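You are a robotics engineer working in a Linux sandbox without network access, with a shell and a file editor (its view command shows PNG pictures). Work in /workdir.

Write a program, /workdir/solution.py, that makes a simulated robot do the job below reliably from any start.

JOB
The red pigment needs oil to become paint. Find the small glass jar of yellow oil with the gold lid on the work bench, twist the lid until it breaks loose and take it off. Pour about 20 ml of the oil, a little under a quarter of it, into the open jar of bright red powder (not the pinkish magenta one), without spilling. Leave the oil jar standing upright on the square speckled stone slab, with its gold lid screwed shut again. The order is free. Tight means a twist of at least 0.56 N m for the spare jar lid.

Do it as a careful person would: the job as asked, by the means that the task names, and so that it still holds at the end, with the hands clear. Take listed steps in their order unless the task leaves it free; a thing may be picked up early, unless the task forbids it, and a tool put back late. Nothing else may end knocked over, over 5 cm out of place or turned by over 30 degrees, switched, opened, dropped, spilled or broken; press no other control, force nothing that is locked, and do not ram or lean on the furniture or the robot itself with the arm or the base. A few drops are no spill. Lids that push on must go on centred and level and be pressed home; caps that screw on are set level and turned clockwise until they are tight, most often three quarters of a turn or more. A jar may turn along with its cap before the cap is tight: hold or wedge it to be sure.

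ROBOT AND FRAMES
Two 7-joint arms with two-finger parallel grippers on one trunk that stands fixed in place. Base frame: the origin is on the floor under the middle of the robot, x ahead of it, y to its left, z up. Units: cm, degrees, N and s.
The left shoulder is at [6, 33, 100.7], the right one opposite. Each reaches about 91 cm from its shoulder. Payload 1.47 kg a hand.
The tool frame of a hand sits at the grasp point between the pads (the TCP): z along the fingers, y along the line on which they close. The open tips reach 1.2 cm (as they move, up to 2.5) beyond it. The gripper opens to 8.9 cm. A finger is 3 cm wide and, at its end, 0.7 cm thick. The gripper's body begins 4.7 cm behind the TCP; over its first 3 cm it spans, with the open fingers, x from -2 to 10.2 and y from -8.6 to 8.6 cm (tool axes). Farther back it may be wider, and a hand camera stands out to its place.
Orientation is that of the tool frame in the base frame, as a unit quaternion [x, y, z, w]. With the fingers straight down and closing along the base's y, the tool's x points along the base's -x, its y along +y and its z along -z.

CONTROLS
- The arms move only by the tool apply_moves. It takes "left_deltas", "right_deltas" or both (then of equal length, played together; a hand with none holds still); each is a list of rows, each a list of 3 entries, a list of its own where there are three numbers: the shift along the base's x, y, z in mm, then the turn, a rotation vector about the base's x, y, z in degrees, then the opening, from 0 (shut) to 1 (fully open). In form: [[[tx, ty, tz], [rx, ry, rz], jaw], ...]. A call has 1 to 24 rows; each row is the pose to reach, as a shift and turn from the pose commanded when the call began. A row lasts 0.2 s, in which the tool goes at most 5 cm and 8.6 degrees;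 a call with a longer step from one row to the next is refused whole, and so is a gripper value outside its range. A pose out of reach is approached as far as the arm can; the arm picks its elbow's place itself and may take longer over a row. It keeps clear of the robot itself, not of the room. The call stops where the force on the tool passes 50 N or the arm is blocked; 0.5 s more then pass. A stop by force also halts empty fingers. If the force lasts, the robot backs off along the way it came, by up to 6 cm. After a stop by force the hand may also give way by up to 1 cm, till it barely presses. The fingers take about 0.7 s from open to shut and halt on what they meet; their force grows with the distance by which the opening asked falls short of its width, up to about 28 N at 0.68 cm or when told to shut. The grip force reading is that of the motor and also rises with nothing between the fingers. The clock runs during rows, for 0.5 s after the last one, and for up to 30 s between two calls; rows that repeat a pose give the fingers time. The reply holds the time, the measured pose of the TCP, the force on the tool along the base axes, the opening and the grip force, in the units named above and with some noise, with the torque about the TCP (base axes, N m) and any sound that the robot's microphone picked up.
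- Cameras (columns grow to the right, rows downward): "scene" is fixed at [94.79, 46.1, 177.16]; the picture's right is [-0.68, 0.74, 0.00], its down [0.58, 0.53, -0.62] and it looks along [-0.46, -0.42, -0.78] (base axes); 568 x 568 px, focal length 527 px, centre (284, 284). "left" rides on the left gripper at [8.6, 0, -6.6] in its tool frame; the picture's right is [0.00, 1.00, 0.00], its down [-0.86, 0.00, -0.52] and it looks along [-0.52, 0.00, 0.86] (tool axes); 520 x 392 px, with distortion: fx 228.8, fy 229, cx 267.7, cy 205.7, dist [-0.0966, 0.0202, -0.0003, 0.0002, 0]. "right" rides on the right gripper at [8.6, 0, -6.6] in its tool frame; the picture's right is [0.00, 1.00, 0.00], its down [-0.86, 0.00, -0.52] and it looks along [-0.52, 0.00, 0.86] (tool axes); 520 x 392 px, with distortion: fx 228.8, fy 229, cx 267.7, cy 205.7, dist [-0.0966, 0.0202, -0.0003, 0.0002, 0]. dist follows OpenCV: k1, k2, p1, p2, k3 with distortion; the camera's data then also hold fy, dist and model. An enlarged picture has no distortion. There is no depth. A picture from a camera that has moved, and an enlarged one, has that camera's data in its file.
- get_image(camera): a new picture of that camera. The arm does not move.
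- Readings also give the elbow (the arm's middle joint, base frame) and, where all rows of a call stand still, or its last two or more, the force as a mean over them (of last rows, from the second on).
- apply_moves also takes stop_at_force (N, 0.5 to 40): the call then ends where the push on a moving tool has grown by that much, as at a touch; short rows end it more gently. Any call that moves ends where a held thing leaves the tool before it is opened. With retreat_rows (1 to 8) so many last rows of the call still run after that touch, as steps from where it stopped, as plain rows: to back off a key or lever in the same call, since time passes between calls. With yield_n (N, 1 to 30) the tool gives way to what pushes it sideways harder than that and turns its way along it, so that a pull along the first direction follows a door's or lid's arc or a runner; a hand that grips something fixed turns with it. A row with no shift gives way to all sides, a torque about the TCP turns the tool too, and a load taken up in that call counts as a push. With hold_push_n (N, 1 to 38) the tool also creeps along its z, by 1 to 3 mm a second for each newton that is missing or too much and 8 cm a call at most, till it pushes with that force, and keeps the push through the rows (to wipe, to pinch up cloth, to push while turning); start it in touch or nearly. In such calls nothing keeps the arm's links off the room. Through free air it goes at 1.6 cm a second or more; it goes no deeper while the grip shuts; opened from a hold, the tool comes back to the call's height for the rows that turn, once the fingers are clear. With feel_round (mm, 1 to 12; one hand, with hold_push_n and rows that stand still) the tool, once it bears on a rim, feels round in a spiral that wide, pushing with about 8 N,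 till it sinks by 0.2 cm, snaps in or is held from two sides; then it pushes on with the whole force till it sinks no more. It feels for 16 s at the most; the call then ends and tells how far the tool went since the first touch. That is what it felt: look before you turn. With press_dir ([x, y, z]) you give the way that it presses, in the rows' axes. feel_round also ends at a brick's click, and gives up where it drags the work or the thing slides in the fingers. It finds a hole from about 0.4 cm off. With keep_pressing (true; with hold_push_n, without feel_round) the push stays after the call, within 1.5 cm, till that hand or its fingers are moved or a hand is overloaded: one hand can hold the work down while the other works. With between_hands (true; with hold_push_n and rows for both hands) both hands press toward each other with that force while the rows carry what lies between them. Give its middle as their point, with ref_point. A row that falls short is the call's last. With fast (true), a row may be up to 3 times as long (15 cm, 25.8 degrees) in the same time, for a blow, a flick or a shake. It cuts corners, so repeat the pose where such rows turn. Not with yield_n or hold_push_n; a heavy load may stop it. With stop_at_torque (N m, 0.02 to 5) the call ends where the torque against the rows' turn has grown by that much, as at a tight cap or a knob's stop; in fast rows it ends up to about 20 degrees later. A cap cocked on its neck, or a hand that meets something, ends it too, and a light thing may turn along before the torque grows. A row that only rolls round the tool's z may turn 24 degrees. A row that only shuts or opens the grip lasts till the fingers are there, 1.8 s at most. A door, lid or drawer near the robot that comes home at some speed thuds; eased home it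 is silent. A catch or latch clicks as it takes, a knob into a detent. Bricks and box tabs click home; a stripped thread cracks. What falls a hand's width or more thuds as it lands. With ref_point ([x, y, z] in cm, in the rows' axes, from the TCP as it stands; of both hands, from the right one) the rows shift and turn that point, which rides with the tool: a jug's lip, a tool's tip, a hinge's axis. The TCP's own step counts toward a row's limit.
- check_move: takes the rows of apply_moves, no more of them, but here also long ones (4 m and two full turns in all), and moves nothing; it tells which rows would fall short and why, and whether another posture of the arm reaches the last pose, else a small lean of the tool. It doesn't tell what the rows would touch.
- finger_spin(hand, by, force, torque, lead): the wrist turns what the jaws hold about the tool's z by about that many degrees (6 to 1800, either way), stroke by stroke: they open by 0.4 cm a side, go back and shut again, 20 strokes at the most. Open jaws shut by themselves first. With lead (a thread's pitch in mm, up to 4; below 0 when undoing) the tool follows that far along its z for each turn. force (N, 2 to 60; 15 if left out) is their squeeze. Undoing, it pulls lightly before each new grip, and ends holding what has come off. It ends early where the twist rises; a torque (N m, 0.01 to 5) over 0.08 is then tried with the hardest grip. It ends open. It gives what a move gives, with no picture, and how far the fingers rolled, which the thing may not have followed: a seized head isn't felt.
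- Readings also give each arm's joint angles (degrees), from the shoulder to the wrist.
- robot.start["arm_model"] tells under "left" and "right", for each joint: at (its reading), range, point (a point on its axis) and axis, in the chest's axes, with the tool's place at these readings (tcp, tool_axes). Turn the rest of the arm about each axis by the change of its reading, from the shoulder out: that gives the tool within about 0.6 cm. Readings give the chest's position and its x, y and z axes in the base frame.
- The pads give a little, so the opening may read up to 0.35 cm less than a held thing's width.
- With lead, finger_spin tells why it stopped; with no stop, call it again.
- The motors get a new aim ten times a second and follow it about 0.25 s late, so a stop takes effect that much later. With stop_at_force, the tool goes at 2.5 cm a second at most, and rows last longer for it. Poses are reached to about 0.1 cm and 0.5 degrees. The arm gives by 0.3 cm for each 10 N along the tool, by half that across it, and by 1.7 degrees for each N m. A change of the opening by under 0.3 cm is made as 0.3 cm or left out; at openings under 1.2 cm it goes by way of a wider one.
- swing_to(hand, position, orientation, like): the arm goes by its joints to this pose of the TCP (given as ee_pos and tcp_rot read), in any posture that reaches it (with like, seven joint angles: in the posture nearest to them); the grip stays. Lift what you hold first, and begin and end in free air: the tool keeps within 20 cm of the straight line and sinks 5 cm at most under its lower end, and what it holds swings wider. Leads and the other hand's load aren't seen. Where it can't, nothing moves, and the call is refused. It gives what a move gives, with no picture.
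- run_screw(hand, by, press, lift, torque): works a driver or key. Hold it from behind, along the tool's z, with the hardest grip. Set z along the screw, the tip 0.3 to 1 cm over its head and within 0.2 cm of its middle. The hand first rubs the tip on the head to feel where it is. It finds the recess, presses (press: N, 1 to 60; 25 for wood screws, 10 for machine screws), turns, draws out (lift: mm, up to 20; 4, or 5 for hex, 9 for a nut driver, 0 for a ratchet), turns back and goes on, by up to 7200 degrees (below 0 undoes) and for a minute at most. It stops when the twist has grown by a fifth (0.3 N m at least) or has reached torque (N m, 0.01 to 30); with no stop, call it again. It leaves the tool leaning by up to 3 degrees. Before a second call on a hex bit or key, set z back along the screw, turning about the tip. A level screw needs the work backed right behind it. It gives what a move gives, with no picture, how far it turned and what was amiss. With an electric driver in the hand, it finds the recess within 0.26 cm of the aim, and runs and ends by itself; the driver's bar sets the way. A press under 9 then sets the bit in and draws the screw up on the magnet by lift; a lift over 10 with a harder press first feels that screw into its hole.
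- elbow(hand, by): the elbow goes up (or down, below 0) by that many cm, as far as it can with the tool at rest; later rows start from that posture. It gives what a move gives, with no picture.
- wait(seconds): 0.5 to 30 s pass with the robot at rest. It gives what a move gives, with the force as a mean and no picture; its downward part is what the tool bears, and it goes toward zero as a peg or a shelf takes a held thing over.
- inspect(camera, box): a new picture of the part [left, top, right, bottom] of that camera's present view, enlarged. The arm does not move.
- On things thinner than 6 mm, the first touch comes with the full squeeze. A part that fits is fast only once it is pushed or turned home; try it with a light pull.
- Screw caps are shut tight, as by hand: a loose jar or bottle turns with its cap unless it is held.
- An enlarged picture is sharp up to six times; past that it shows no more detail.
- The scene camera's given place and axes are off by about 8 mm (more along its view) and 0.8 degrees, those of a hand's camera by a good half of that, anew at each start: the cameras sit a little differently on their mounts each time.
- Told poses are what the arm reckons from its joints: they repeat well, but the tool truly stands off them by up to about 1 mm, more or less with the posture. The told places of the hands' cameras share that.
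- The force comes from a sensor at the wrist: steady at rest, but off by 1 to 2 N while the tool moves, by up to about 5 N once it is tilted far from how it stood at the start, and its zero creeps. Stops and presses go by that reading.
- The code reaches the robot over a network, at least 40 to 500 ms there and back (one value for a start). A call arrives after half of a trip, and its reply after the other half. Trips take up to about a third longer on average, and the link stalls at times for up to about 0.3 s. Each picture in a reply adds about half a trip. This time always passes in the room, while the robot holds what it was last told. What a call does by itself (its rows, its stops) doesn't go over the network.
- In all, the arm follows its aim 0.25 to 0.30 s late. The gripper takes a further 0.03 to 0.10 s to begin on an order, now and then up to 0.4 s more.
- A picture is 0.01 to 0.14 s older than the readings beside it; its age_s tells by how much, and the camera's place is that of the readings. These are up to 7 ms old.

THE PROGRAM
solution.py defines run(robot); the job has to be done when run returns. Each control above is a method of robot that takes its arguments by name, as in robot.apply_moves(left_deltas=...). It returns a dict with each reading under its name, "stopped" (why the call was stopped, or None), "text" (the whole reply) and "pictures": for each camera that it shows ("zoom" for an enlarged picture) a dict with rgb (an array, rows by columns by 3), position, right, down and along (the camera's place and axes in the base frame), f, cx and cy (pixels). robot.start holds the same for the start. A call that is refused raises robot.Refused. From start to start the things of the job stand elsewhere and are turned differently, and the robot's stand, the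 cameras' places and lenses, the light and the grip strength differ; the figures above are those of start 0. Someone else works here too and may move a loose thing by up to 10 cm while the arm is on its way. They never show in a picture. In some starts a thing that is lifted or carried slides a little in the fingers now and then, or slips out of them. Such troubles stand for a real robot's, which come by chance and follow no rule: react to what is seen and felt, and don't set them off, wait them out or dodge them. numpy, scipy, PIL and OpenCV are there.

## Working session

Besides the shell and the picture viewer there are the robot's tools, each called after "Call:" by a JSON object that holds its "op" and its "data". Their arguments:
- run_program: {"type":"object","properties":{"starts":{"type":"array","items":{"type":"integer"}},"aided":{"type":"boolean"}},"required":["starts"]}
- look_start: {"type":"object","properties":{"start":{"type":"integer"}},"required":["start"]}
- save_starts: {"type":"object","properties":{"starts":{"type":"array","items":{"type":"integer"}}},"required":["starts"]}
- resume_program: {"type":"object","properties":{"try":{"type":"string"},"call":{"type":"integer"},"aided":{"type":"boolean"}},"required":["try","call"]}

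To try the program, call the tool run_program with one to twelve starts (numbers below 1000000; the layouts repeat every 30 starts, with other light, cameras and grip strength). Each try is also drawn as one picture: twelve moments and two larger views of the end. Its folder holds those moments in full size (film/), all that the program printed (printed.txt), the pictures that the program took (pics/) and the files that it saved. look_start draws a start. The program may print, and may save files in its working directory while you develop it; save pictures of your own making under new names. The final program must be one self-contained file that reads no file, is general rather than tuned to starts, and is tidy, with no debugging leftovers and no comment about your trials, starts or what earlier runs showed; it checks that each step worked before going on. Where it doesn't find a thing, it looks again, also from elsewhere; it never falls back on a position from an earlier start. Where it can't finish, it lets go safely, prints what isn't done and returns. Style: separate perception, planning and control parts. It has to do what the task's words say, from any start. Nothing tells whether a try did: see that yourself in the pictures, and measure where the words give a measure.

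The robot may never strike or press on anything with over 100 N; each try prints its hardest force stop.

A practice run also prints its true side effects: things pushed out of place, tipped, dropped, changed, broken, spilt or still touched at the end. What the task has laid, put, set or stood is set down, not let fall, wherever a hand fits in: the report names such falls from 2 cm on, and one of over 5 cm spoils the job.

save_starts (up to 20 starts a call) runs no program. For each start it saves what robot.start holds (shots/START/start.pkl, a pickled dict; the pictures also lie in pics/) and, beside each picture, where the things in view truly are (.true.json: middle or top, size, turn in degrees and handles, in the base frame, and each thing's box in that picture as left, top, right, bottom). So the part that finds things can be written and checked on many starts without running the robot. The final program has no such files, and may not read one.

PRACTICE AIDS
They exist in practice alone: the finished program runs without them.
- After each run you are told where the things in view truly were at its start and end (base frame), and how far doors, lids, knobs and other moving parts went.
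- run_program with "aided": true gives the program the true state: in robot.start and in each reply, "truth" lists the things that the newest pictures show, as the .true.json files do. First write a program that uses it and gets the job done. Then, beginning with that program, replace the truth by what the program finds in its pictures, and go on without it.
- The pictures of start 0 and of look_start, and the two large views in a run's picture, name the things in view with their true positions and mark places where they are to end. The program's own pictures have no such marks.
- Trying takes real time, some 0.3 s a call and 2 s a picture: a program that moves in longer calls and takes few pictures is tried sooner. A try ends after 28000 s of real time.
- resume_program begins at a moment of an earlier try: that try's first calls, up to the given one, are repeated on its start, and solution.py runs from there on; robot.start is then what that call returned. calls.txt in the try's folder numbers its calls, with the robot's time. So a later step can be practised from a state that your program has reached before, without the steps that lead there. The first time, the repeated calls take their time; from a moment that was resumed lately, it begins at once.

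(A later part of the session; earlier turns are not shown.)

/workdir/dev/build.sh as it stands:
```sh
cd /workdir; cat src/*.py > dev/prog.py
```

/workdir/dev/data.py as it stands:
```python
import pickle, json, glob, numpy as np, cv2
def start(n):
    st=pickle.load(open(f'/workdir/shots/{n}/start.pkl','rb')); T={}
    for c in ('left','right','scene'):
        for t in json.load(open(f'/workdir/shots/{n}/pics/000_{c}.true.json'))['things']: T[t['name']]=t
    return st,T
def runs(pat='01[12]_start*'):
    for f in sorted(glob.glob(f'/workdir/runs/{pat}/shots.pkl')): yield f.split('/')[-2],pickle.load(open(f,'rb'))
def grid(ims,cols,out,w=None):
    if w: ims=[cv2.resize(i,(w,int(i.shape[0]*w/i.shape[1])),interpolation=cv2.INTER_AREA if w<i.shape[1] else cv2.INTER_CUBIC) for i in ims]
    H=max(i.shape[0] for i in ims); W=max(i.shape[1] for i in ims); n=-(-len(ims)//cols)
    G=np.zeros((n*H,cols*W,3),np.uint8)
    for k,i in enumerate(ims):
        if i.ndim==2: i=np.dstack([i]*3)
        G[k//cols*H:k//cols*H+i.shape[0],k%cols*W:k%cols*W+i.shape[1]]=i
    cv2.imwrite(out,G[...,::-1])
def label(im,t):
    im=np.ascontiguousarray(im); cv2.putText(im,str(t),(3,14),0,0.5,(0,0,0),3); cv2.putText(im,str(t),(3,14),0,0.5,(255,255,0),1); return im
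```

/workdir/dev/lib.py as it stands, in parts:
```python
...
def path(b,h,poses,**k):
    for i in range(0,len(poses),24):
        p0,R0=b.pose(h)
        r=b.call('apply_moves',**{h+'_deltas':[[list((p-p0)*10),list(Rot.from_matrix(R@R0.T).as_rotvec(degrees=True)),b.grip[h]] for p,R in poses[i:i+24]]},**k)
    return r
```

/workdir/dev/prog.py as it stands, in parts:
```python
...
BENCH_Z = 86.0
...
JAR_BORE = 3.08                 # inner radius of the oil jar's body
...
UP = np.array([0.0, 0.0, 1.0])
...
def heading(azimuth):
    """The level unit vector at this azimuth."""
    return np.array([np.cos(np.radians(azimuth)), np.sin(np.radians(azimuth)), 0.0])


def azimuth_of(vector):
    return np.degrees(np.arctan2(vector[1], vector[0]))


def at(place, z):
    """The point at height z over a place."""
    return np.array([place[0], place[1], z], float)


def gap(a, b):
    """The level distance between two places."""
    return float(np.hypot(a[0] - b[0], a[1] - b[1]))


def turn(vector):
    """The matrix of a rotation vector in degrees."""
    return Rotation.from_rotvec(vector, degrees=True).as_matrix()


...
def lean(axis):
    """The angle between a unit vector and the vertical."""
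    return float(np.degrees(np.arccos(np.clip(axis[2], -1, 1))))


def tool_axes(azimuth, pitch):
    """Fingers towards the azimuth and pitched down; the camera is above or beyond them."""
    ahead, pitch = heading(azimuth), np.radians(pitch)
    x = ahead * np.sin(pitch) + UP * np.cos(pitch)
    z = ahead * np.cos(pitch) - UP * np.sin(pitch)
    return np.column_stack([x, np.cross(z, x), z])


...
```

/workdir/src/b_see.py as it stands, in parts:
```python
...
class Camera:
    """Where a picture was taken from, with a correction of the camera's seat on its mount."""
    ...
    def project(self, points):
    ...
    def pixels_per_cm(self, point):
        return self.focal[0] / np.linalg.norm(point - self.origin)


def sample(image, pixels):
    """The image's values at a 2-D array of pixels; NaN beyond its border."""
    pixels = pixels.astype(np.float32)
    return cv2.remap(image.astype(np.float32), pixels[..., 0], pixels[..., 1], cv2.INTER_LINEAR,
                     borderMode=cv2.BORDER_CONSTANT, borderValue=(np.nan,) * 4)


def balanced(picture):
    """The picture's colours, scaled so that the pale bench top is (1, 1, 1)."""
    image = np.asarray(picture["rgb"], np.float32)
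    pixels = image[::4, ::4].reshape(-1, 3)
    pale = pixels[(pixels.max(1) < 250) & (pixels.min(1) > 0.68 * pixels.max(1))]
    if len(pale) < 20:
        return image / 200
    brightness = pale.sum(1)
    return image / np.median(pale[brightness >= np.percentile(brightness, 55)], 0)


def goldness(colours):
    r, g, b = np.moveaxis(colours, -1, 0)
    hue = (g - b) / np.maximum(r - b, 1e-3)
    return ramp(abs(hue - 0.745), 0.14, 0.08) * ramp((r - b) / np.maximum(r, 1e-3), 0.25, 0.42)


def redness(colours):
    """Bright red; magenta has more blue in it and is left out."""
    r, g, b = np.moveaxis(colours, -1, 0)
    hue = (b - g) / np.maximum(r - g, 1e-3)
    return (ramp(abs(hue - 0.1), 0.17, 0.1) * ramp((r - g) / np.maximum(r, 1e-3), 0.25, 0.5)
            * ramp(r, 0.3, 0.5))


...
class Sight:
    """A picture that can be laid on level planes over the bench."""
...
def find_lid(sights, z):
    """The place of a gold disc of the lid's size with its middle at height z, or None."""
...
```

View /workdir/pics/m1.png

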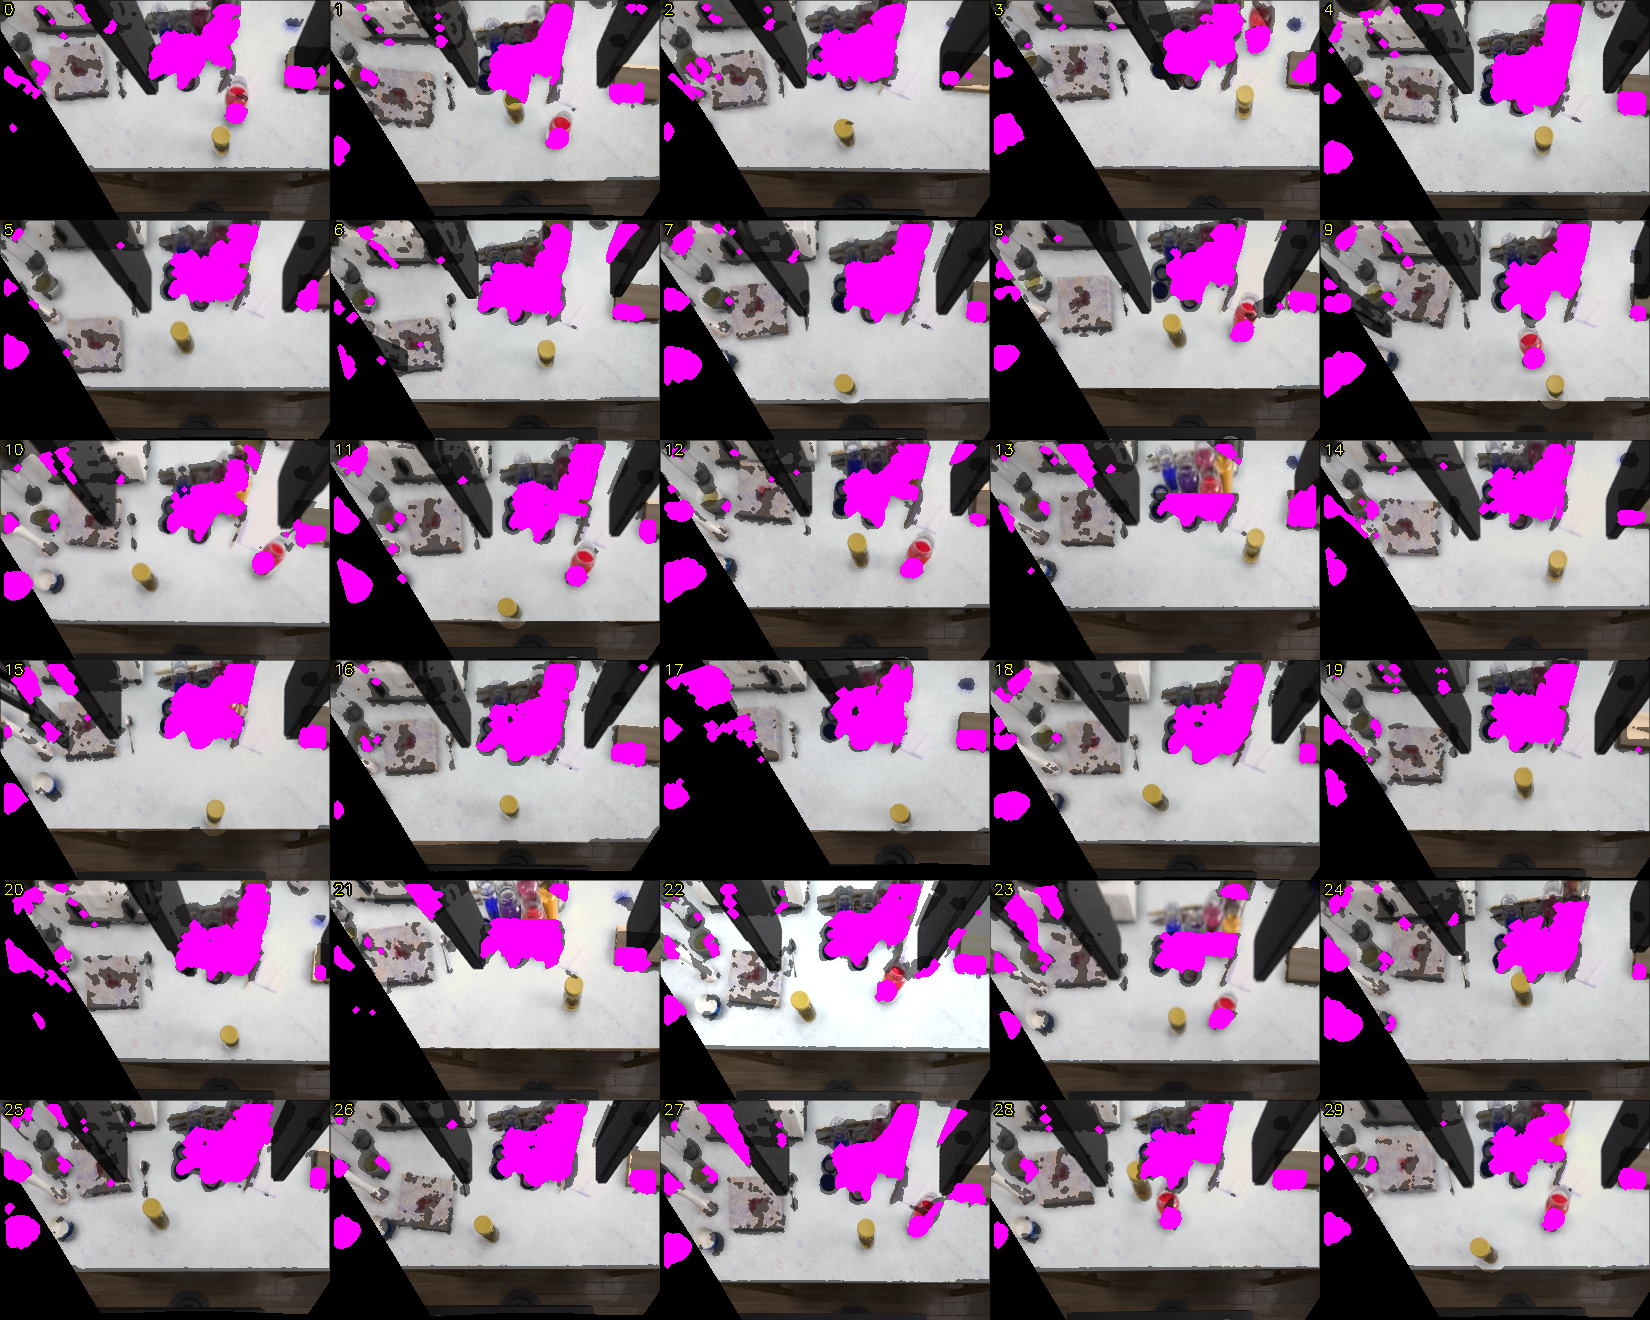

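```bash
cd /workdir; python3 - <<'E'
s=open('src/b_see.py').read()
old=s[s.index('    pixels = image[::4, ::4]'):s.index('def goldness')]
new='''    pixels = image[::4, ::4].reshape(-1, 3)
    pale = pixels[pixels.min(1) > 0.68 * pixels.max(1)]
    unclipped = pale[pale.max(1) < 250]
    if len(unclipped) < 20:
        return image / 200
    brightness = unclipped.sum(1)
    cast = np.median(unclipped[brightness >= np.percentile(brightness, 55)], 0)
    return image / cast * cast.sum() / np.percentile(pale.sum(1), 77)


'''
open('src/b_see.py','w').write(s.replace(old,new))
E
cat > src/c_fit.py <<'E'
# ======================================================================================
# Perception: exact places from outlines
# ======================================================================================

def gold_edge(colours):
    """Along lines that run outwards over an outline: how sharply gold ends at each step."""
    r, g, b = np.moveaxis(colours, -1, 0)
    return -np.gradient((r + g) / 2 - b, axis=1) * ahead_mean(goldness(colours), -8, -3)


def red_edge(colours):
    r, g, _ = np.moveaxis(colours, -1, 0)
    return -np.gradient(r - g, axis=1) * ahead_mean(redness(colours), -10, -4)


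def glass_edge(colours):
    """The outermost of the thin lines that a glass rim shows."""
    slope = np.minimum(abs(np.gradient(colours.mean(-1), axis=1)), 0.08)
    return slope - 1.5 * ahead_mean(slope, 5, 14)


def ahead_mean(lines, first, last):
    """At each step of the lines, the mean over the steps from first to last further out."""
    steps = np.arange(lines.shape[1])[:, None] + np.arange(first, last + 1)
    return lines[:, np.clip(steps, 0, lines.shape[1] - 1)].mean(-1)


# A body of revolution: its rings (radius, height), the cue for its outline, the least strength
# of that cue, the scatter of the outline in cm, and whether only its far side stands out.
Shape = namedtuple("Shape", "rings edge least scatter far_side")
LID = Shape([(3.07, -0.52), (3.07, 0.33), (2.88, 0.52)], gold_edge, 0.012, 0.0, False)
RIM = Shape([(2.76, -0.12)], glass_edge, 0.008, 0.0, True)
POWDER = Shape([(3.75, 0.6), (3.75, 7.0)], red_edge, 0.012, 0.15, False)

# How far a thing may be from where it is expected: along x, y, z (cm), about x, y (degrees).
STANDING = (2.0, 2.0, 0.04, 0.05, 0.05)
IN_FINGERS = (0.8, 0.1, 1.0, 0.3, 5.0)

Fit = namedtuple("Fit", "centre axis support")


def outline(camera, shape, centre, axes, count=100):
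    """Evenly spaced points of the shape's outline, in its own frame, and their outward normals."""
    angles = np.linspace(0, 2 * np.pi, 90, endpoint=False)
    points = np.vstack([np.column_stack([radius * np.cos(angles), radius * np.sin(angles),
                                         np.full(len(angles), z)]) for radius, z in shape.rings])
    pixels = camera.project(centre + points @ axes.T)
    hull = cv2.convexHull(pixels.astype(np.float32), returnPoints=False)[:, 0]
    hull = np.append(hull, hull[0])
    sides = np.diff(pixels[hull], axis=0)
    lengths = np.maximum(np.linalg.norm(sides, axis=1), 1e-6)
    way = np.append(0, np.cumsum(lengths))
    stations = np.linspace(0, way[-1], count, endpoint=False)
    chosen = np.column_stack([np.interp(stations, way, column) for column in points[hull].T])
    tangents = (sides / lengths[:, None])[np.searchsorted(way, stations, "right") - 1]
    normals = tangents[:, ::-1] * [1, -1]
    if shape.far_side:
        away = ((centre - camera.origin) @ axes)[:2]
        keep = chosen[:, :2] @ away > -0.35 * shape.rings[0][0] * np.linalg.norm(away)
        chosen, normals = chosen[keep], normals[keep]
    return chosen, normals


def find_edges(colours, shape, pixels, normals, reach):
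    """How far out along each normal the outline lies (pixels), and where it was seen at all.

    All points vote on one shift and growth of the outline, so that stray edges are passed over.
    """
    steps = np.arange(-2 * round(1.7 * reach + 8), 2 * round(1.7 * reach + 8) + 1) / 2
    lines = sample(colours, pixels[:, None] + steps[:, None] * normals[:, None])
    strength = np.nan_to_num(shape.edge(lines))
    rows, middle = np.arange(len(pixels)), len(steps) // 2

    stride = max(reach / 10, 0.5)
    votes = ndimage.maximum_filter1d(np.clip(strength, -4 * shape.least, 4 * shape.least),
                                     2 * round(stride) + 1, axis=1)
    votes = ndimage.uniform_filter1d(votes, 3, axis=1)
    shifts = np.arange(-reach, reach + 1e-6, stride)
    trials = np.stack(np.meshgrid(shifts, shifts, shifts[abs(shifts) <= reach / 2]), -1)
    trials = trials.reshape(-1, 3)
    offsets = np.rint(2 * (trials[:, :2] @ normals.T + trials[:, 2:])).astype(int)
    offsets = np.clip(middle + offsets, 0, len(steps) - 1)
    agreed = offsets[np.argmax(votes[rows, offsets].sum(1))]

    near = abs(np.arange(len(steps)) - agreed[:, None]) <= 3 + 4 * stride
    peak = np.clip(np.argmax(strength * near, axis=1), 1, len(steps) - 2)
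    around = np.maximum(strength[rows[:, None], peak[:, None] + [-1, 0, 1]], 1e-9)
    return steps[peak] + around @ [-0.5, 0, 0.5] / around.sum(1), around[:, 1] > shape.least


def solve(residuals, state, mean, covariance, scatter):
    """Robust least squares under a Gaussian prior: the best state and its covariance."""
    prior = np.linalg.inv(covariance)
    for _ in range(6):
        errors = residuals(state)
        slopes = np.column_stack([(residuals(state + step) - errors) / 1e-4
                                  for step in np.eye(len(state)) * 1e-4])
        spread = max(scatter, 1.5 * np.median(abs(errors)))
        weights = 1 / (spread ** 2 + errors ** 2)
        information = slopes.T @ (weights[:, None] * slopes) + prior
        state = state - np.linalg.solve(information,
                                        slopes.T @ (weights * errors) + prior @ (state - mean))
    return state, np.linalg.inv(information)


class Eye:
    """A hand camera. It learns its seat on the mount from looks at the jar from several sides.

    A fit's state is the mount's shift and turn (6), the thing's shift (3) and tilt (2), and a
    bias of the edges in the picture (1).
    """

    MOUNT_SPREAD = np.array([0.4, 0.4, 0.7, 0.5, 0.5, 0.5])
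    WANDER = np.array([0.02, 0.02, 0.02, 0.03, 0.03, 0.03, 0.03, 0.03])

    def __init__(self):
        self.mount = np.zeros(6)
        self.jar = None
        self._covariance = np.diag(np.append(self.MOUNT_SPREAD, [1, 1]) ** 2)

    def forget_jar(self):
        """The jar has been touched: later looks no longer see it at the same place."""
        self.jar = None

    def fit(self, picture, shape, centre, axes=np.eye(3), spread=STANDING, reach=1.0):
        """Fit the shape to the picture near its expected centre and axes."""
        mean = np.append(self.mount, np.zeros(6))
        return self._fit(picture, shape, centre, axes, reach, mean, self._prior(spread))[0]

    def locate_jar(self, picture, shape, centre):
        """Fit the lid or rim of the standing jar, and learn from how it fits the earlier looks."""
        mean, prior = np.append(self.mount, np.zeros(6)), self._prior(STANDING)
        fit, state, covariance = self._fit(picture, shape, centre, np.eye(3), 1.2, mean, prior)
        if fit.support < 0.5:
            return None
        if self.jar is not None:
            mean[6:8] = self.jar - fit.centre[:2]
            prior[:8, :8] = self._covariance + np.diag(self.WANDER ** 2)
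            start = np.append(state[:6], np.zeros(6))
            linked = self._fit(picture, shape, at(fit.centre, centre[2]), np.eye(3), 0.2,
                               mean, prior, start)
            surprise = linked[1] - mean
            if surprise @ np.linalg.solve(prior, surprise) < 40 and linked[0].support > 0.5:
                fit, state, covariance = linked
        self.mount, self.jar, self._covariance = state[:6], fit.centre[:2], covariance[:8, :8]
        return fit

    def _prior(self, spread):
        prior = np.diag(np.concatenate([np.zeros(6), spread, [0.3]]) ** 2)
        prior[:6, :6] = self._covariance[:6, :6]
        return prior

    @staticmethod
    def _fit(picture, shape, centre, axes, reach, mean, prior, state=None):
        def placed(state):
            return centre + axes @ state[6:9], axes @ turn([*state[9:11], 0])

        def residuals(state):
            middle, turned = placed(state)
            pixels = Camera(picture, state[:6]).project(middle + points[seen] @ turned.T)
            return ((pixels - edges[seen]) * normals[seen]).sum(1) + state[11]

        colours = cv2.GaussianBlur(balanced(picture), (0, 0), 0.6)
        state = mean if state is None else state
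        for share in (1, 0.3, 0.1):
            camera, (middle, turned) = Camera(picture, state[:6]), placed(state)
            scale = camera.pixels_per_cm(middle)
            points, normals = outline(camera, shape, middle, turned)
            pixels = camera.project(middle + points @ turned.T)
            offsets, seen = find_edges(colours, shape, pixels, normals,
                                       min(max(reach * share * scale, 2), 60))
            if seen.sum() < 12:
                return Fit(centre, axes[:, 2], 0.0), mean, prior
            edges = pixels + offsets[:, None] * normals
            scatter = 0.5 + shape.scatter * scale
            state, covariance = solve(residuals, state, mean, prior, scatter)
        middle, turned = placed(state)
        support = np.sum(abs(residuals(state)) < 2 * scatter) / len(points)
        return Fit(middle, turned[:, 2], float(support)), state, covariance


def oil_level(picture, mount, jar):
    """The oil's height over the foot of the standing open jar, or None.

    It is read where the oil meets the far wall, which shows through the mouth.
    """
    camera = Camera(picture, mount)
    heights = np.arange(5.6, 1.2, -0.01)
    far = azimuth_of(at(jar, 0) - camera.origin)
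    wall = np.array([at(jar, BENCH_Z) + JAR_BORE * heading(far + side)
                     for side in np.linspace(-22, 22, 23)])
    lines = sample(balanced(picture), camera.project(wall[:, None] + heights[:, None] * UP))
    blue = ndimage.gaussian_filter1d(np.nan_to_num(np.median(lines[..., 2], axis=0)), 1.5)[None]
    step = (ahead_mean(blue, -45, -12) - ahead_mean(blue, 12, 45))[0]
    rough = int(np.argmax(step))
    near = abs(np.arange(len(heights)) - rough) < 20
    if step[rough] < 0.25:
        return None
    return float(heights[np.argmin(np.gradient(blue[0]) * near)])


E
sh dev/build.sh; cat > dev/t_fit.py <<'E'
import sys,time; sys.path.insert(0,'/workdir/dev')
from data import *; from prog import *
import prog
np.set_printoptions(precision=2,suppress=True,linewidth=200)
def draw(p,eye,shape,f,tag):
    cam=Camera(p,eye.mount); z=f.axis; x=np.cross([0,1,0],z); x/=np.linalg.norm(x); A=np.c_[x,np.cross(z,x),z]
    P,_=outline(cam,shape,f.centre,A); px=cam.project(f.centre+P@A.T); c=px.mean(0); h=max(np.ptp(px,axis=0).max()*.75,20); k=150/h
    im=cv2.warpAffine(p['rgb'],np.array([[k,0,150-k*c[0]],[0,k,150-k*c[1]]]),(300,300),flags=cv2.INTER_CUBIC)
    for u,v in (px-c)*k+150: cv2.circle(im,(int(round(u)),int(round(v))),1,(255,0,255),-1)
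    return label(im,tag+' %.2f'%f.support)
def tool(s,h): return np.array(s['last'][h+'_ee_pos']),Rotation.from_quat(s['last'][h+'_tcp_rot']).as_matrix()
if __name__=='__main__':
  ims=[]
  for name,d in runs(sys.argv[1]):
    eyes={'left':Eye(),'right':Eye()}; print(name)
    for s in d['shots']:
        p=s['pic']; t=s['tag']; h=s['cam']; eye=eyes[h]; K=s['known']; L=np.array(K['spare jar lid']['centre']); J=np.array(K['spare jar']['centre']); t0=time.time(); f=None
        if t in('top','near','placed','far','low','gripped','overlid','overlid2') and 'dist' in p:
            if t in('placed','gripped') or (t=='overlid'): eye.forget_jar()
            z=94.3 if K['spare jar']['foot_top_z'][0]<87 else 96.3
            g=find_lid([Sight(p,eye.mount)],z)
            f=eye.locate_jar(p,LID,at(L[:2]+[.3,-.3],z)); sh=LID; ref=L
            ex='coarse '+('-' if g is None else '%.1f'%gap(g,L))
            if f is None: print('  ',t,'FAILED'); continue
        elif t in('held','carried','lidheld','lidback') and (h=='left' or t[0]!='l'):
            P,R=tool(s,h); y=R[:,1]; A=np.c_[np.cross(y,UP),y,UP]; sh=LID; ref=L; ex='tilt %s'%K['spare jar lid']['tilt']
            f=eye.fit(p,LID,P+[0,0,2.2 if t[0]!='l' else -1.7],A,IN_FINGERS,1.5)
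        elif t in('open','reseated','lifted','pre0','pre45','pouring','after','back'):
            P,R=tool(s,h); B=R@tool_axes(0,8).T; sh=RIM
            ref=J+B[:,2]*4.3; ex='tilt %s'%K['spare jar']['tilt']
            f=eye.fit(p,RIM,P+B@[.8,0,3.9],B,IN_FINGERS if t not in('open','reseated') else (.8,.3,.1,.1,.3),.8)
            if 'dist' not in p: ex+=' level %s'%oil_level(p,eye.mount,f.centre)
        if f is None: continue
        print('  ',t,h,'err',f.centre-ref,'lean %.1f sup %.2f'%(lean(f.axis),f.support),'mount',eye.mount,ex,'%.2fs'%(time.time()-t0))
        ims.append(draw(p,eye,sh,f,t))
  grid(ims[:60],8,'/workdir/pics/m1.png',240)
E
python3 dev/t_fit.py '012_start[27]'
```

```text
012_start2
   top right err [ 0.24  0.59 -0.  ] lean 0.0 sup 1.00 mount [ 0.03  0.05 -0.39 -0.06  0.05  0.02] coarse 0.7 0.07s
   near right err [0.1  0.32 0.01] lean 0.0 sup 0.98 mount [ 0.03 -0.   -0.03 -0.59  0.36  0.04] coarse 0.5 0.10s
   held right err [0.23 0.12 0.25] lean 0.7 sup 0.70 mount [ 0.03 -0.   -0.03 -0.59  0.36  0.04] tilt 0 0.05s
   carried right err [0.18 0.14 0.2 ] lean 0.5 sup 0.94 mount [ 0.03 -0.   -0.03 -0.59  0.36  0.04] tilt 0 0.04s
   placed right err [ 0.12  0.33 -0.01] lean 0.0 sup 1.00 mount [ 0.05  0.01 -0.07 -0.6   0.35  0.04] coarse 0.5 0.07s
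   far right err [ 0.52 -0.27 -0.02] lean 0.0 sup 1.00 mount [ 0.71  0.03 -0.06 -0.64  0.55 -0.62] coarse 0.5 0.10s
   low right err [ 0.38 -0.33  0.06] lean 0.0 sup 1.00 mount [ 0.64  0.32  0.07 -0.39  0.53 -0.48] coarse 0.8 0.10s
   gripped right err [ 0.21 -0.38 -0.01] lean 0.0 sup 0.88 mount [ 0.62  0.34  0.06 -0.3   0.53 -0.51] coarse 0.6 0.08s
   overlid left err [0.18 0.21 0.  ] lean 0.0 sup 0.95 mount [ 0.01  0.01  0.04 -0.3   0.13  0.05] coarse 0.6 0.06s
   overlid2 left err [0.09 0.2  0.01] lean 0.0 sup 1.00 mount [ 0.02 -0.04  0.24 -0.43 -0.07 -0.03] coarse 0.4 0.10s
   lidheld left err [ 0.05  0.15 -0.02] lean 0.7 sup 0.87 mount [ 0.02 -0.04  0.24 -0.43 -0.07 -0.03] tilt 1 0.04s
   open right err [ 0.13 -0.34  0.05] lean 0.6 sup 1.00 mount [ 0.62  0.34  0.06 -0.3   0.53 -0.51] tilt 0 0.03s
   open right err [ 0.12 -0.38  0.04] lean 0.6 sup 1.00 mount [ 0.62  0.34  0.06 -0.3   0.53 -0.51] tilt 0 level 3.7200000000000397 0.04s
   lifted right err [-0.02 -0.23  0.04] lean 0.8 sup 0.62 mount [ 0.62  0.34  0.06 -0.3   0.53 -0.51] tilt 0 0.03s
   pre0 right err [-0.01 -0.28  0.1 ] lean 0.6 sup 0.85 mount [ 0.62  0.34  0.06 -0.3   0.53 -0.51] tilt 0 0.03s
   pre45 right err [ 0.1  -0.23 -0.06] lean 45.0 sup 0.83 mount [ 0.62  0.34  0.06 -0.3   0.53 -0.51] tilt 45 0.03s
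   pouring right err [-0.1   0.37 -0.14] lean 71.9 sup 0.77 mount [ 0.62  0.34  0.06 -0.3   0.53 -0.51] tilt 72 0.03s
   after right err [ 0.01 -0.24  0.07] lean 0.9 sup 0.75 mount [ 0.62  0.34  0.06 -0.3   0.53 -0.51] tilt 1 0.03s
   back right err [-0.15 -0.36  0.12] lean 2.1 sup 0.92 mount [ 0.62  0.34  0.06 -0.3   0.53 -0.51] tilt 1 0.03s
   reseated right err [ 0.06 -0.39  0.06] lean 0.4 sup 0.94 mount [ 0.62  0.34  0.06 -0.3   0.53 -0.51] tilt 0 0.03s
   reseated right err [ 0.04 -0.42  0.06] lean 0.5 sup 0.96 mount [ 0.62  0.34  0.06 -0.3   0.53 -0.51] tilt 0 level 2.960000000000056 0.04s
   lidback left err [ 0.11  0.15 -0.05] lean 0.2 sup 0.86 mount [ 0.02 -0.04  0.24 -0.43 -0.07 -0.03] tilt 0 0.04s
   top left err [-0.14  0.1  -0.01] lean 0.0 sup 1.00 mount [ 0.01  0.16  0.33 -0.48 -0.08 -0.02] coarse 0.1 0.09s
   near left err [-0.14  0.04 -0.02] lean 0.0 sup 1.00 mount [-0.    0.28  0.32 -0.22  0.03 -0.12] coarse 0.0 0.10s
   held left err [-0.07  0.08  0.16] lean 1.1 sup 0.67 mount [-0.    0.28  0.32 -0.22  0.03 -0.12] tilt 0 0.05s
   carried left err [-0.17 -0.02 -0.01] lean 8.8 sup 0.84 mount [-0.    0.28  0.32 -0.22  0.03 -0.12] tilt 7 0.05s
   placed left err [-0.22  0.04 -0.01] lean 0.0 sup 1.00 mount [-0.01  0.27  0.3  -0.24  0.02 -0.12] coarse 0.2 0.06s
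012_start7
   top right err [ 0.38  0.05 -0.  ] lean 0.0 sup 1.00 mount [ 0.01  0.09 -0.77 -0.15  0.01  0.01] coarse 0.5 0.06s
   near right err [ 0.37 -0.09  0.01] lean 0.0 sup 0.97 mount [ 0.    0.04 -0.35 -0.36  0.26  0.09] coarse 0.4 0.10s
   held right err [0.2  0.16 0.26] lean 0.2 sup 0.60 mount [ 0.    0.04 -0.35 -0.36  0.26  0.09] tilt 0 0.04s
   carried right err [0.17 0.16 0.16] lean 1.3 sup 0.57 mount [ 0.    0.04 -0.35 -0.36  0.26  0.09] tilt 0 0.04s
   placed right err [ 0.34 -0.14 -0.01] lean 0.0 sup 1.00 mount [ 0.01  0.05 -0.39 -0.37  0.25  0.08] coarse 0.4 0.07s
   far right err [ 0.37 -0.   -0.  ] lean 0.0 sup 1.00 mount [-0.09 -0.08 -0.45 -0.44  0.29 -0.07] coarse 0.4 0.10s
   low right err [ 0.12 -0.23  0.05] lean 0.0 sup 0.99 mount [-0.04  0.4  -0.22 -0.12  0.11  0.55] coarse 1.1 0.10s
   gripped right err [ 0.09 -0.25 -0.01] lean 0.0 sup 0.87 mount [-0.05  0.4  -0.23 -0.1   0.12  0.52] coarse 0.5 0.07s
   overlid left err [-0.03 -0.21  0.  ] lean 0.0 sup 0.91 mount [ 0.01 -0.01  0.01 -0.21  0.09  0.02] coarse 0.0 0.07s
   overlid2 left err [-0.14 -0.14  0.02] lean 0.0 sup 1.00 mount [ 0.03 -0.05  0.21 -0.17 -0.17 -0.09] coarse 0.1 0.11s
   lidheld left err [-0.1  -0.13 -0.06] lean 0.2 sup 0.81 mount [ 0.03 -0.05  0.21 -0.17 -0.17 -0.09] tilt 0 0.04s
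   open right err [-0.  -0.3  0.1] lean 0.0 sup 0.75 mount [-0.05  0.4  -0.23 -0.1   0.12  0.52] tilt 0 0.03s
   open right err [ 0.   -0.33  0.09] lean 0.3 sup 0.91 mount [-0.05  0.4  -0.23 -0.1   0.12  0.52] tilt 0 level 3.7200000000000397 0.04s
   lifted right err [-0.06 -0.21  0.11] lean 1.9 sup 0.75 mount [-0.05  0.4  -0.23 -0.1   0.12  0.52] tilt 0 0.03s
   pre0 right err [-0.05 -0.23  0.11] lean 1.2 sup 0.77 mount [-0.05  0.4  -0.23 -0.1   0.12  0.52] tilt 0 0.03s
   pre45 right err [ 0.03 -0.06  0.03] lean 45.0 sup 0.75 mount [-0.05  0.4  -0.23 -0.1   0.12  0.52] tilt 45 0.04s
   pouring right err [ 0.06 -0.13  0.06] lean 71.9 sup 0.75 mount [-0.05  0.4  -0.23 -0.1   0.12  0.52] tilt 72 0.04s
   after right err [-0.03 -0.19  0.08] lean 0.1 sup 0.74 mount [-0.05  0.4  -0.23 -0.1   0.12  0.52] tilt 0 0.04s
   back right err [ 0.03 -0.27  0.11] lean 1.3 sup 0.91 mount [-0.05  0.4  -0.23 -0.1   0.12  0.52] tilt 0 0.04s
   reseated right err [ 0.01 -0.22  0.12] lean 0.3 sup 0.75 mount [-0.05  0.4  -0.23 -0.1   0.12  0.52] tilt 0 0.04s
   reseated right err [ 0.03 -0.21  0.09] lean 0.4 sup 0.83 mount [-0.05  0.4  -0.23 -0.1   0.12  0.52] tilt 0 level 3.000000000000055 0.04s
   lidback left err [ 0.   -0.07 -0.02] lean 0.0 sup 0.87 mount [ 0.03 -0.05  0.21 -0.17 -0.17 -0.09] tilt 0 0.05s
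   top left err [-0.05  0.02 -0.01] lean 0.0 sup 1.00 mount [ 0.02 -0.2   0.09 -0.15 -0.17 -0.08] coarse 0.1 0.10s
   near left err [-0.06  0.03  0.  ] lean 0.0 sup 1.00 mount [ 0.02 -0.2   0.07 -0.13 -0.16 -0.09] coarse 0.1 0.11s
   held left err [-0.03  0.05  0.15] lean 0.8 sup 0.67 mount [ 0.02 -0.2   0.07 -0.13 -0.16 -0.09] tilt 0 0.05s
   carried left err [0.   0.08 0.09] lean 1.3 sup 0.61 mount [ 0.02 -0.2   0.07 -0.13 -0.16 -0.09] tilt 0 0.05s
   placed left err [-0.01  0.02 -0.01] lean 0.0 sup 0.97 mount [ 0.02 -0.2   0.05 -0.14 -0.17 -0.07] coarse 0.1 0.06s
```

View /workdir/pics/m1.png

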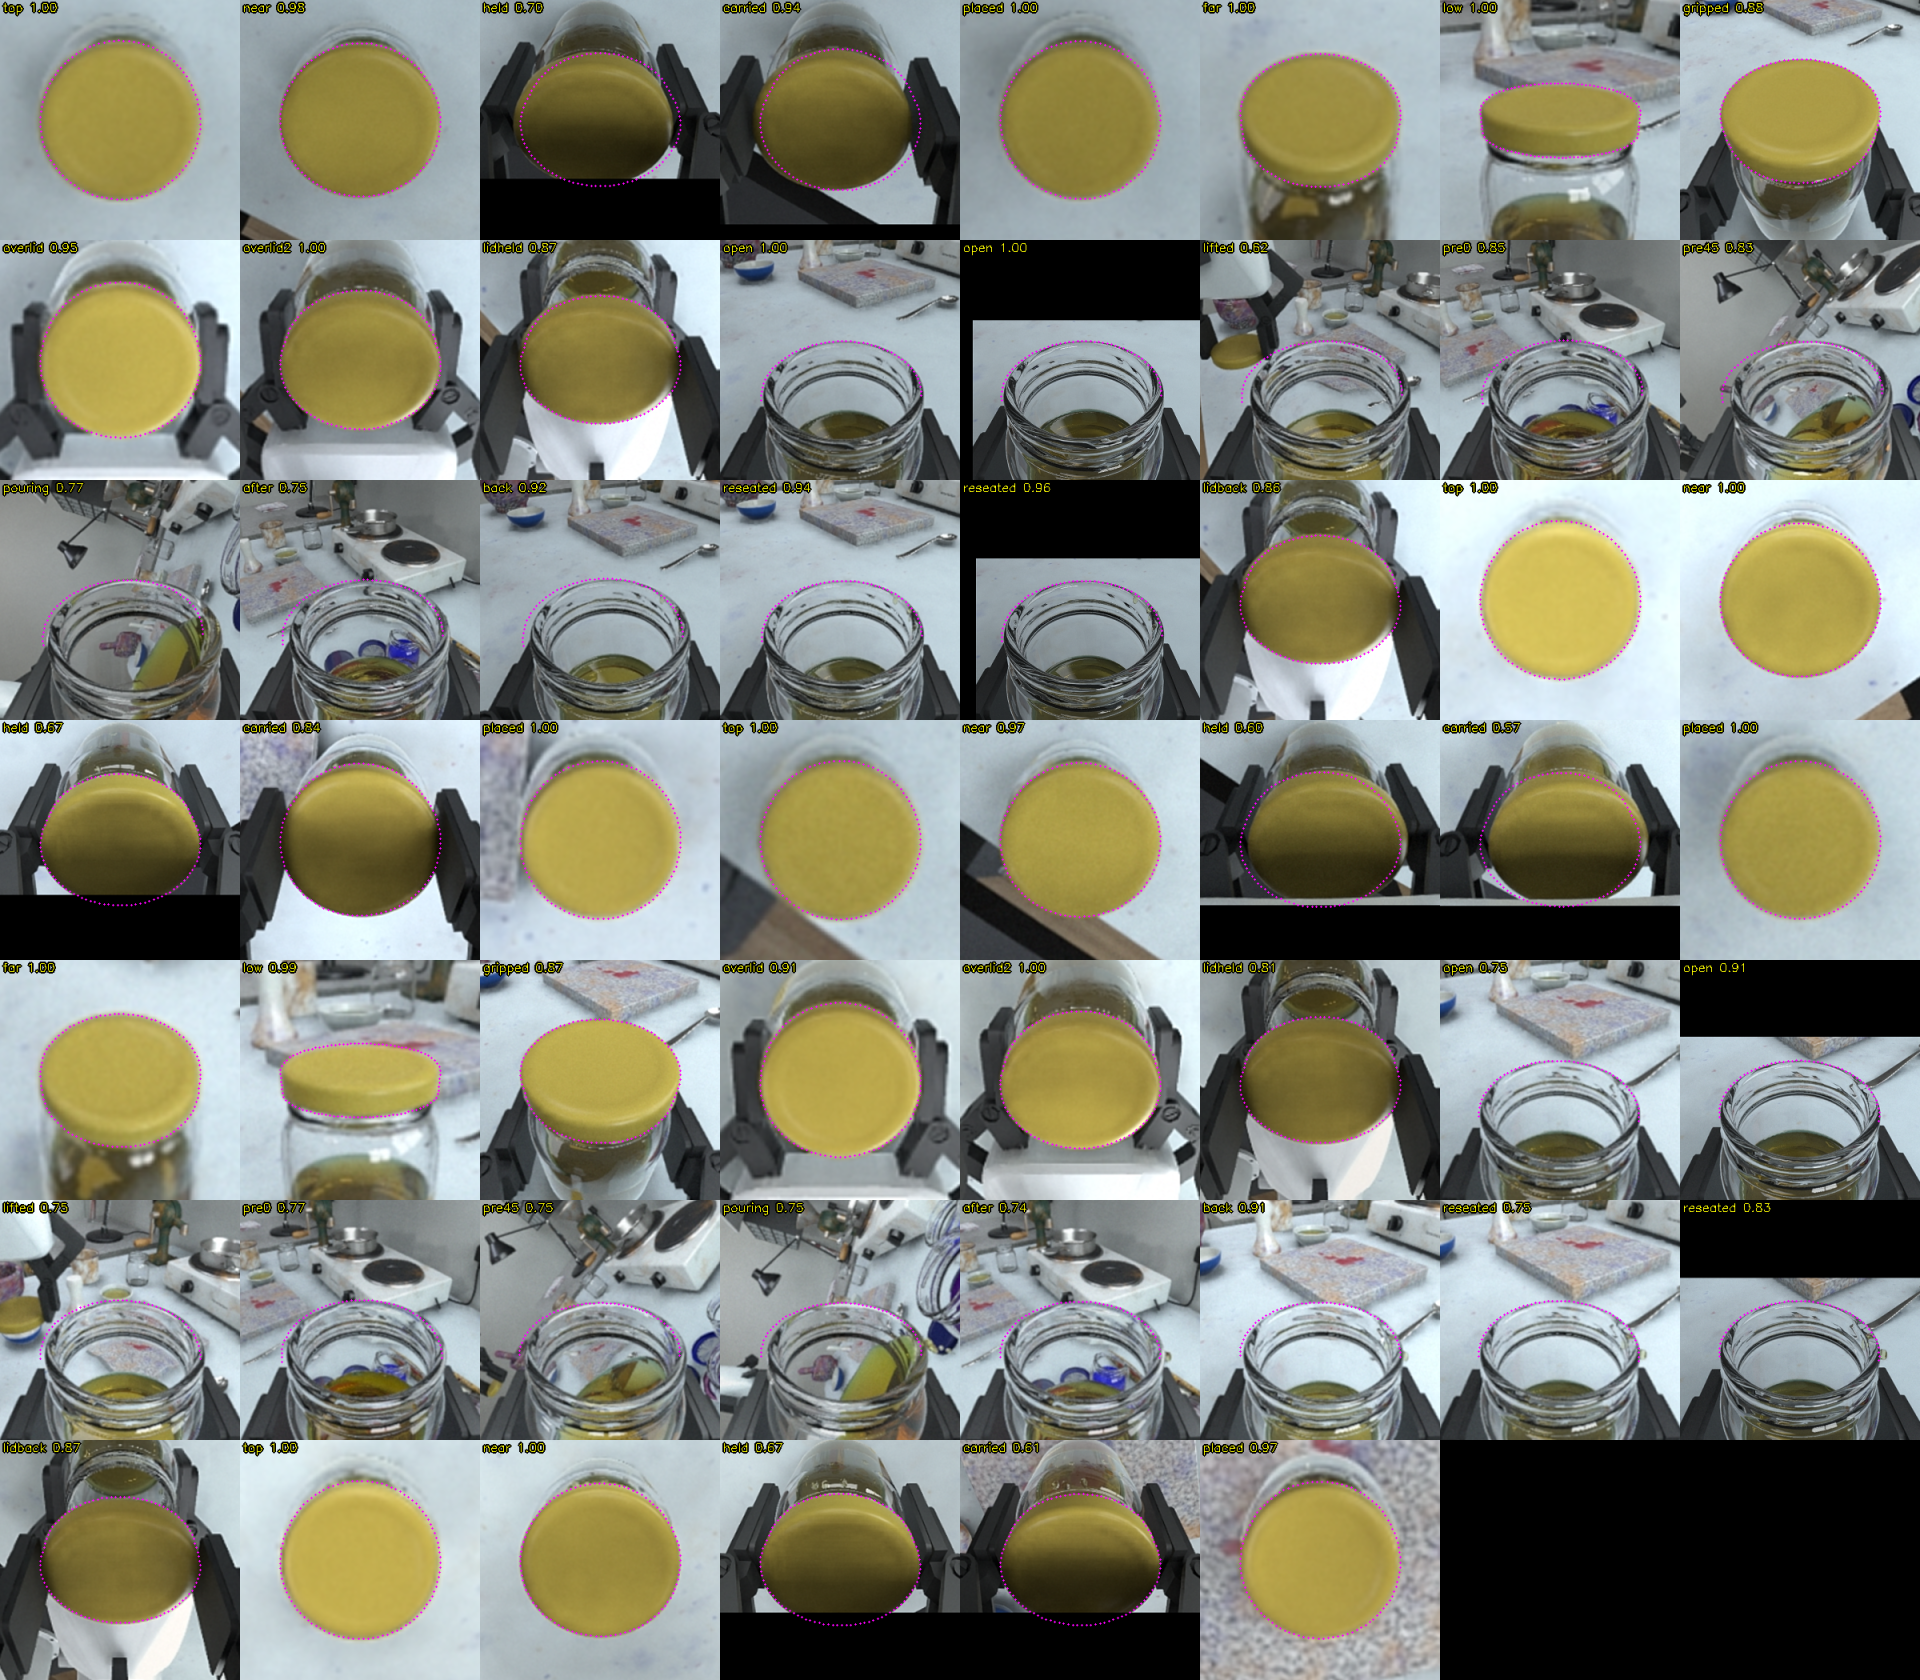

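```bash
cd /workdir; cat > dev/t_batch.py <<'E'
import sys,time; sys.path.insert(0,'/workdir/dev')
from data import *; from prog import *
from scipy.optimize import least_squares
np.set_printoptions(precision=2,suppress=True,linewidth=200)
obs=[]; keys=[]
for name,d in runs():
    for s in d['shots']:
        p=s['pic']; t=s['tag']; h=s['cam']; K=s['known']; L=np.array(K['spare jar lid']['centre'])
        if t in('top','near','placed','far','low','gripped','overlid','overlid2') and 'dist' in p and abs(L[2]-94.3)<.06 and K['spare jar']['tilt']==0:
            e=Eye(); m=np.zeros(12); f,st,_=e._fit(p,LID,L,np.eye(3),1.2,m,e._prior(STANDING)); cam=Camera(p,st[:6])
            P,n=outline(cam,LID,f.centre,np.eye(3),40); px=cam.project(f.centre+P); o,seen=find_edges(cv2.GaussianBlur(balanced(p),(0,0),.6),LID,px,n,2)
            if (name,h) not in keys: keys.append((name,h))
            obs.append(dict(k=keys.index((name,h)),p={a:b for a,b in p.items() if a!='rgb'},t=t,L=L,P=P[seen],n=n[seen],e=(px+o[:,None]*n)[seen]))
def res(o,m,g,sh=np.zeros(3)):
    P=o['P'].copy(); r=np.hypot(P[:,0],P[:,1]); w=np.clip((P[:,2]-.33)/.19,0,1); lo=np.clip((.33-P[:,2])/.85,0,1)
    P[:,:2]*=((r+g[0]*(1-w)+g[1]*w)/r)[:,None]; P[:,2]+=g[2]*(1-lo)+g[3]*lo
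    return ((Camera(o['p'],m).project(o['L']+sh+P)-o['e'])*o['n']).sum(1)+g[4]
g=np.zeros(5); M=np.zeros((len(keys),6)); SH=np.zeros((len(obs),3))
from scipy.sparse import lil_matrix
N=5+M.size+SH.size
def F(x):
    g=x[:5]; M=x[5:5+6*len(keys)].reshape(-1,6); S=x[5+6*len(keys):].reshape(-1,3)
    return np.concatenate([res(o,M[o['k']],g,S[i])/.5 for i,o in enumerate(obs)]+[(M/Eye.MOUNT_SPREAD).ravel(),(S/[.05,.05,.04]).ravel()])
sp=lil_matrix((len(F(np.zeros(N))),N)); r=0
for i,o in enumerate(obs):
    n=len(o['P']); sp[r:r+n,:5]=1; sp[r:r+n,5+6*o['k']:11+6*o['k']]=1; j=5+M.size+3*i; sp[r:r+n,j:j+3]=1; r+=n
for j in range(N-5): sp[r+j,5+j]=1
s=least_squares(F,np.zeros(N),jac_sparsity=sp,loss='soft_l1',x_scale='jac',max_nfev=40); x=s.x
g=x[:5]; M=x[5:5+6*len(keys)].reshape(-1,6); S=x[5+6*len(keys):].reshape(-1,3)
np.set_printoptions(precision=3); print('shape',g); np.set_printoptions(precision=2)
for k,m in zip(keys,M): print(k,m)
print('mount rms',np.sqrt((M**2).mean(0)),'mean',M.mean(0))
for t in sorted({o['t'] for o in obs}):
    I=[i for i,o in enumerate(obs) if o['t']==t]; print(t,len(I),S[I].mean(0),S[I].std(0),np.median(np.abs(np.concatenate([res(obs[i],M[obs[i]['k']],g,S[i]) for i in I]))))
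pickle.dump(dict(zip(keys,M)),open('/workdir/dev/mounts.pkl','wb'))
E
time python3 dev/t_batch.py
```

```text
shape [-0.055 -0.037 -0.1   -0.046 -0.262]
('011_start1', 'right') [ 0.25  0.21 -0.8   0.23 -0.46 -0.01]
('011_start1', 'left') [ 0.66  0.07 -0.51 -0.46 -0.13 -0.07]
('011_start3', 'right') [ 0.6   0.28 -0.56  0.11 -0.32 -0.07]
('011_start3', 'left') [-0.39  0.28 -0.03 -0.11  0.12  0.06]
('012_start0', 'right') [ 0.   -0.11  0.45 -0.51  0.03  0.1 ]
('012_start0', 'left') [ 0.22 -0.49  0.22 -0.03  0.4  -0.03]
('012_start11', 'right') [ 0.11  0.02 -0.33  0.15  0.34  0.35]
('012_start11', 'left') [-0.05  0.09  0.42 -0.15 -0.07 -0.18]
('012_start13', 'right') [-0.52 -0.1   0.37 -0.05  0.46  0.37]
('012_start13', 'left') [ 0.07  0.23 -0.67  0.34 -0.13  0.18]
('012_start17', 'right') [ 0.02  0.27  0.14 -0.01  0.35 -0.35]
('012_start17', 'left') [ 0.09 -0.18  0.11 -0.13  0.25  0.15]
('012_start2', 'right') [ 0.27  0.29  0.46 -0.37  0.28 -0.74]
('012_start2', 'left') [-0.03  0.26  0.69  0.17  0.07  0.04]
('012_start22', 'left') [-0.14 -0.16 -1.17 -0.13  0.12  0.24]
('012_start22', 'right') [-0.42  0.07  0.23 -0.59  0.32 -0.44]
('012_start25', 'left') [-0.08  0.35 -0.58  0.15  0.27 -0.17]
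('012_start25', 'right') [-0.15  0.27  1.09 -0.13  0.24  0.34]
('012_start28', 'left') [-0.16  0.13  0.14  0.01 -0.18  0.14]
('012_start28', 'right') [-0.01 -0.04  0.28 -0.04 -0.2   0.48]
('012_start7', 'right') [-0.22  0.36  0.14 -0.04  0.02  0.46]
('012_start7', 'left') [ 0.04 -0.08  0.51  0.38 -0.18  0.1 ]
('012_start9', 'right') [-0.1  -0.6   0.32  0.13  0.49 -0.1 ]
('012_start9', 'left') [-0.33 -0.05 -0.87  0.25 -0.24 -0.04]
mount rms [0.28 0.25 0.55 0.25 0.27 0.28] mean [-0.01  0.06  0.   -0.03  0.08  0.03]
far 12 [0.   0.01 0.02] [0.03 0.02 0.02] 0.16873158728397458
gripped 12 [-0.02 -0.04 -0.02] [0.02 0.04 0.02] 0.351623066610613
low 12 [ 0.01  0.01 -0.01] [0.02 0.03 0.01] 0.17189953180675052
near 24 [-0.01 -0.   -0.01] [0.02 0.02 0.03] 0.1759259542482496
overlid 12 [-0.01 -0.03  0.03] [0.05 0.04 0.03] 0.2442963851506123
overlid2 12 [-0.    0.02  0.05] [0.03 0.04 0.03] 0.1753438418280268
placed 13 [ 0.01  0.   -0.01] [0.03 0.03 0.02] 0.1583936257445295
top 24 [ 0.03 -0.01 -0.01] [0.03 0.04 0.02] 0.19024859464915372
real	0m9.751s
user	0m14.780s
sys	0m0.381s
```

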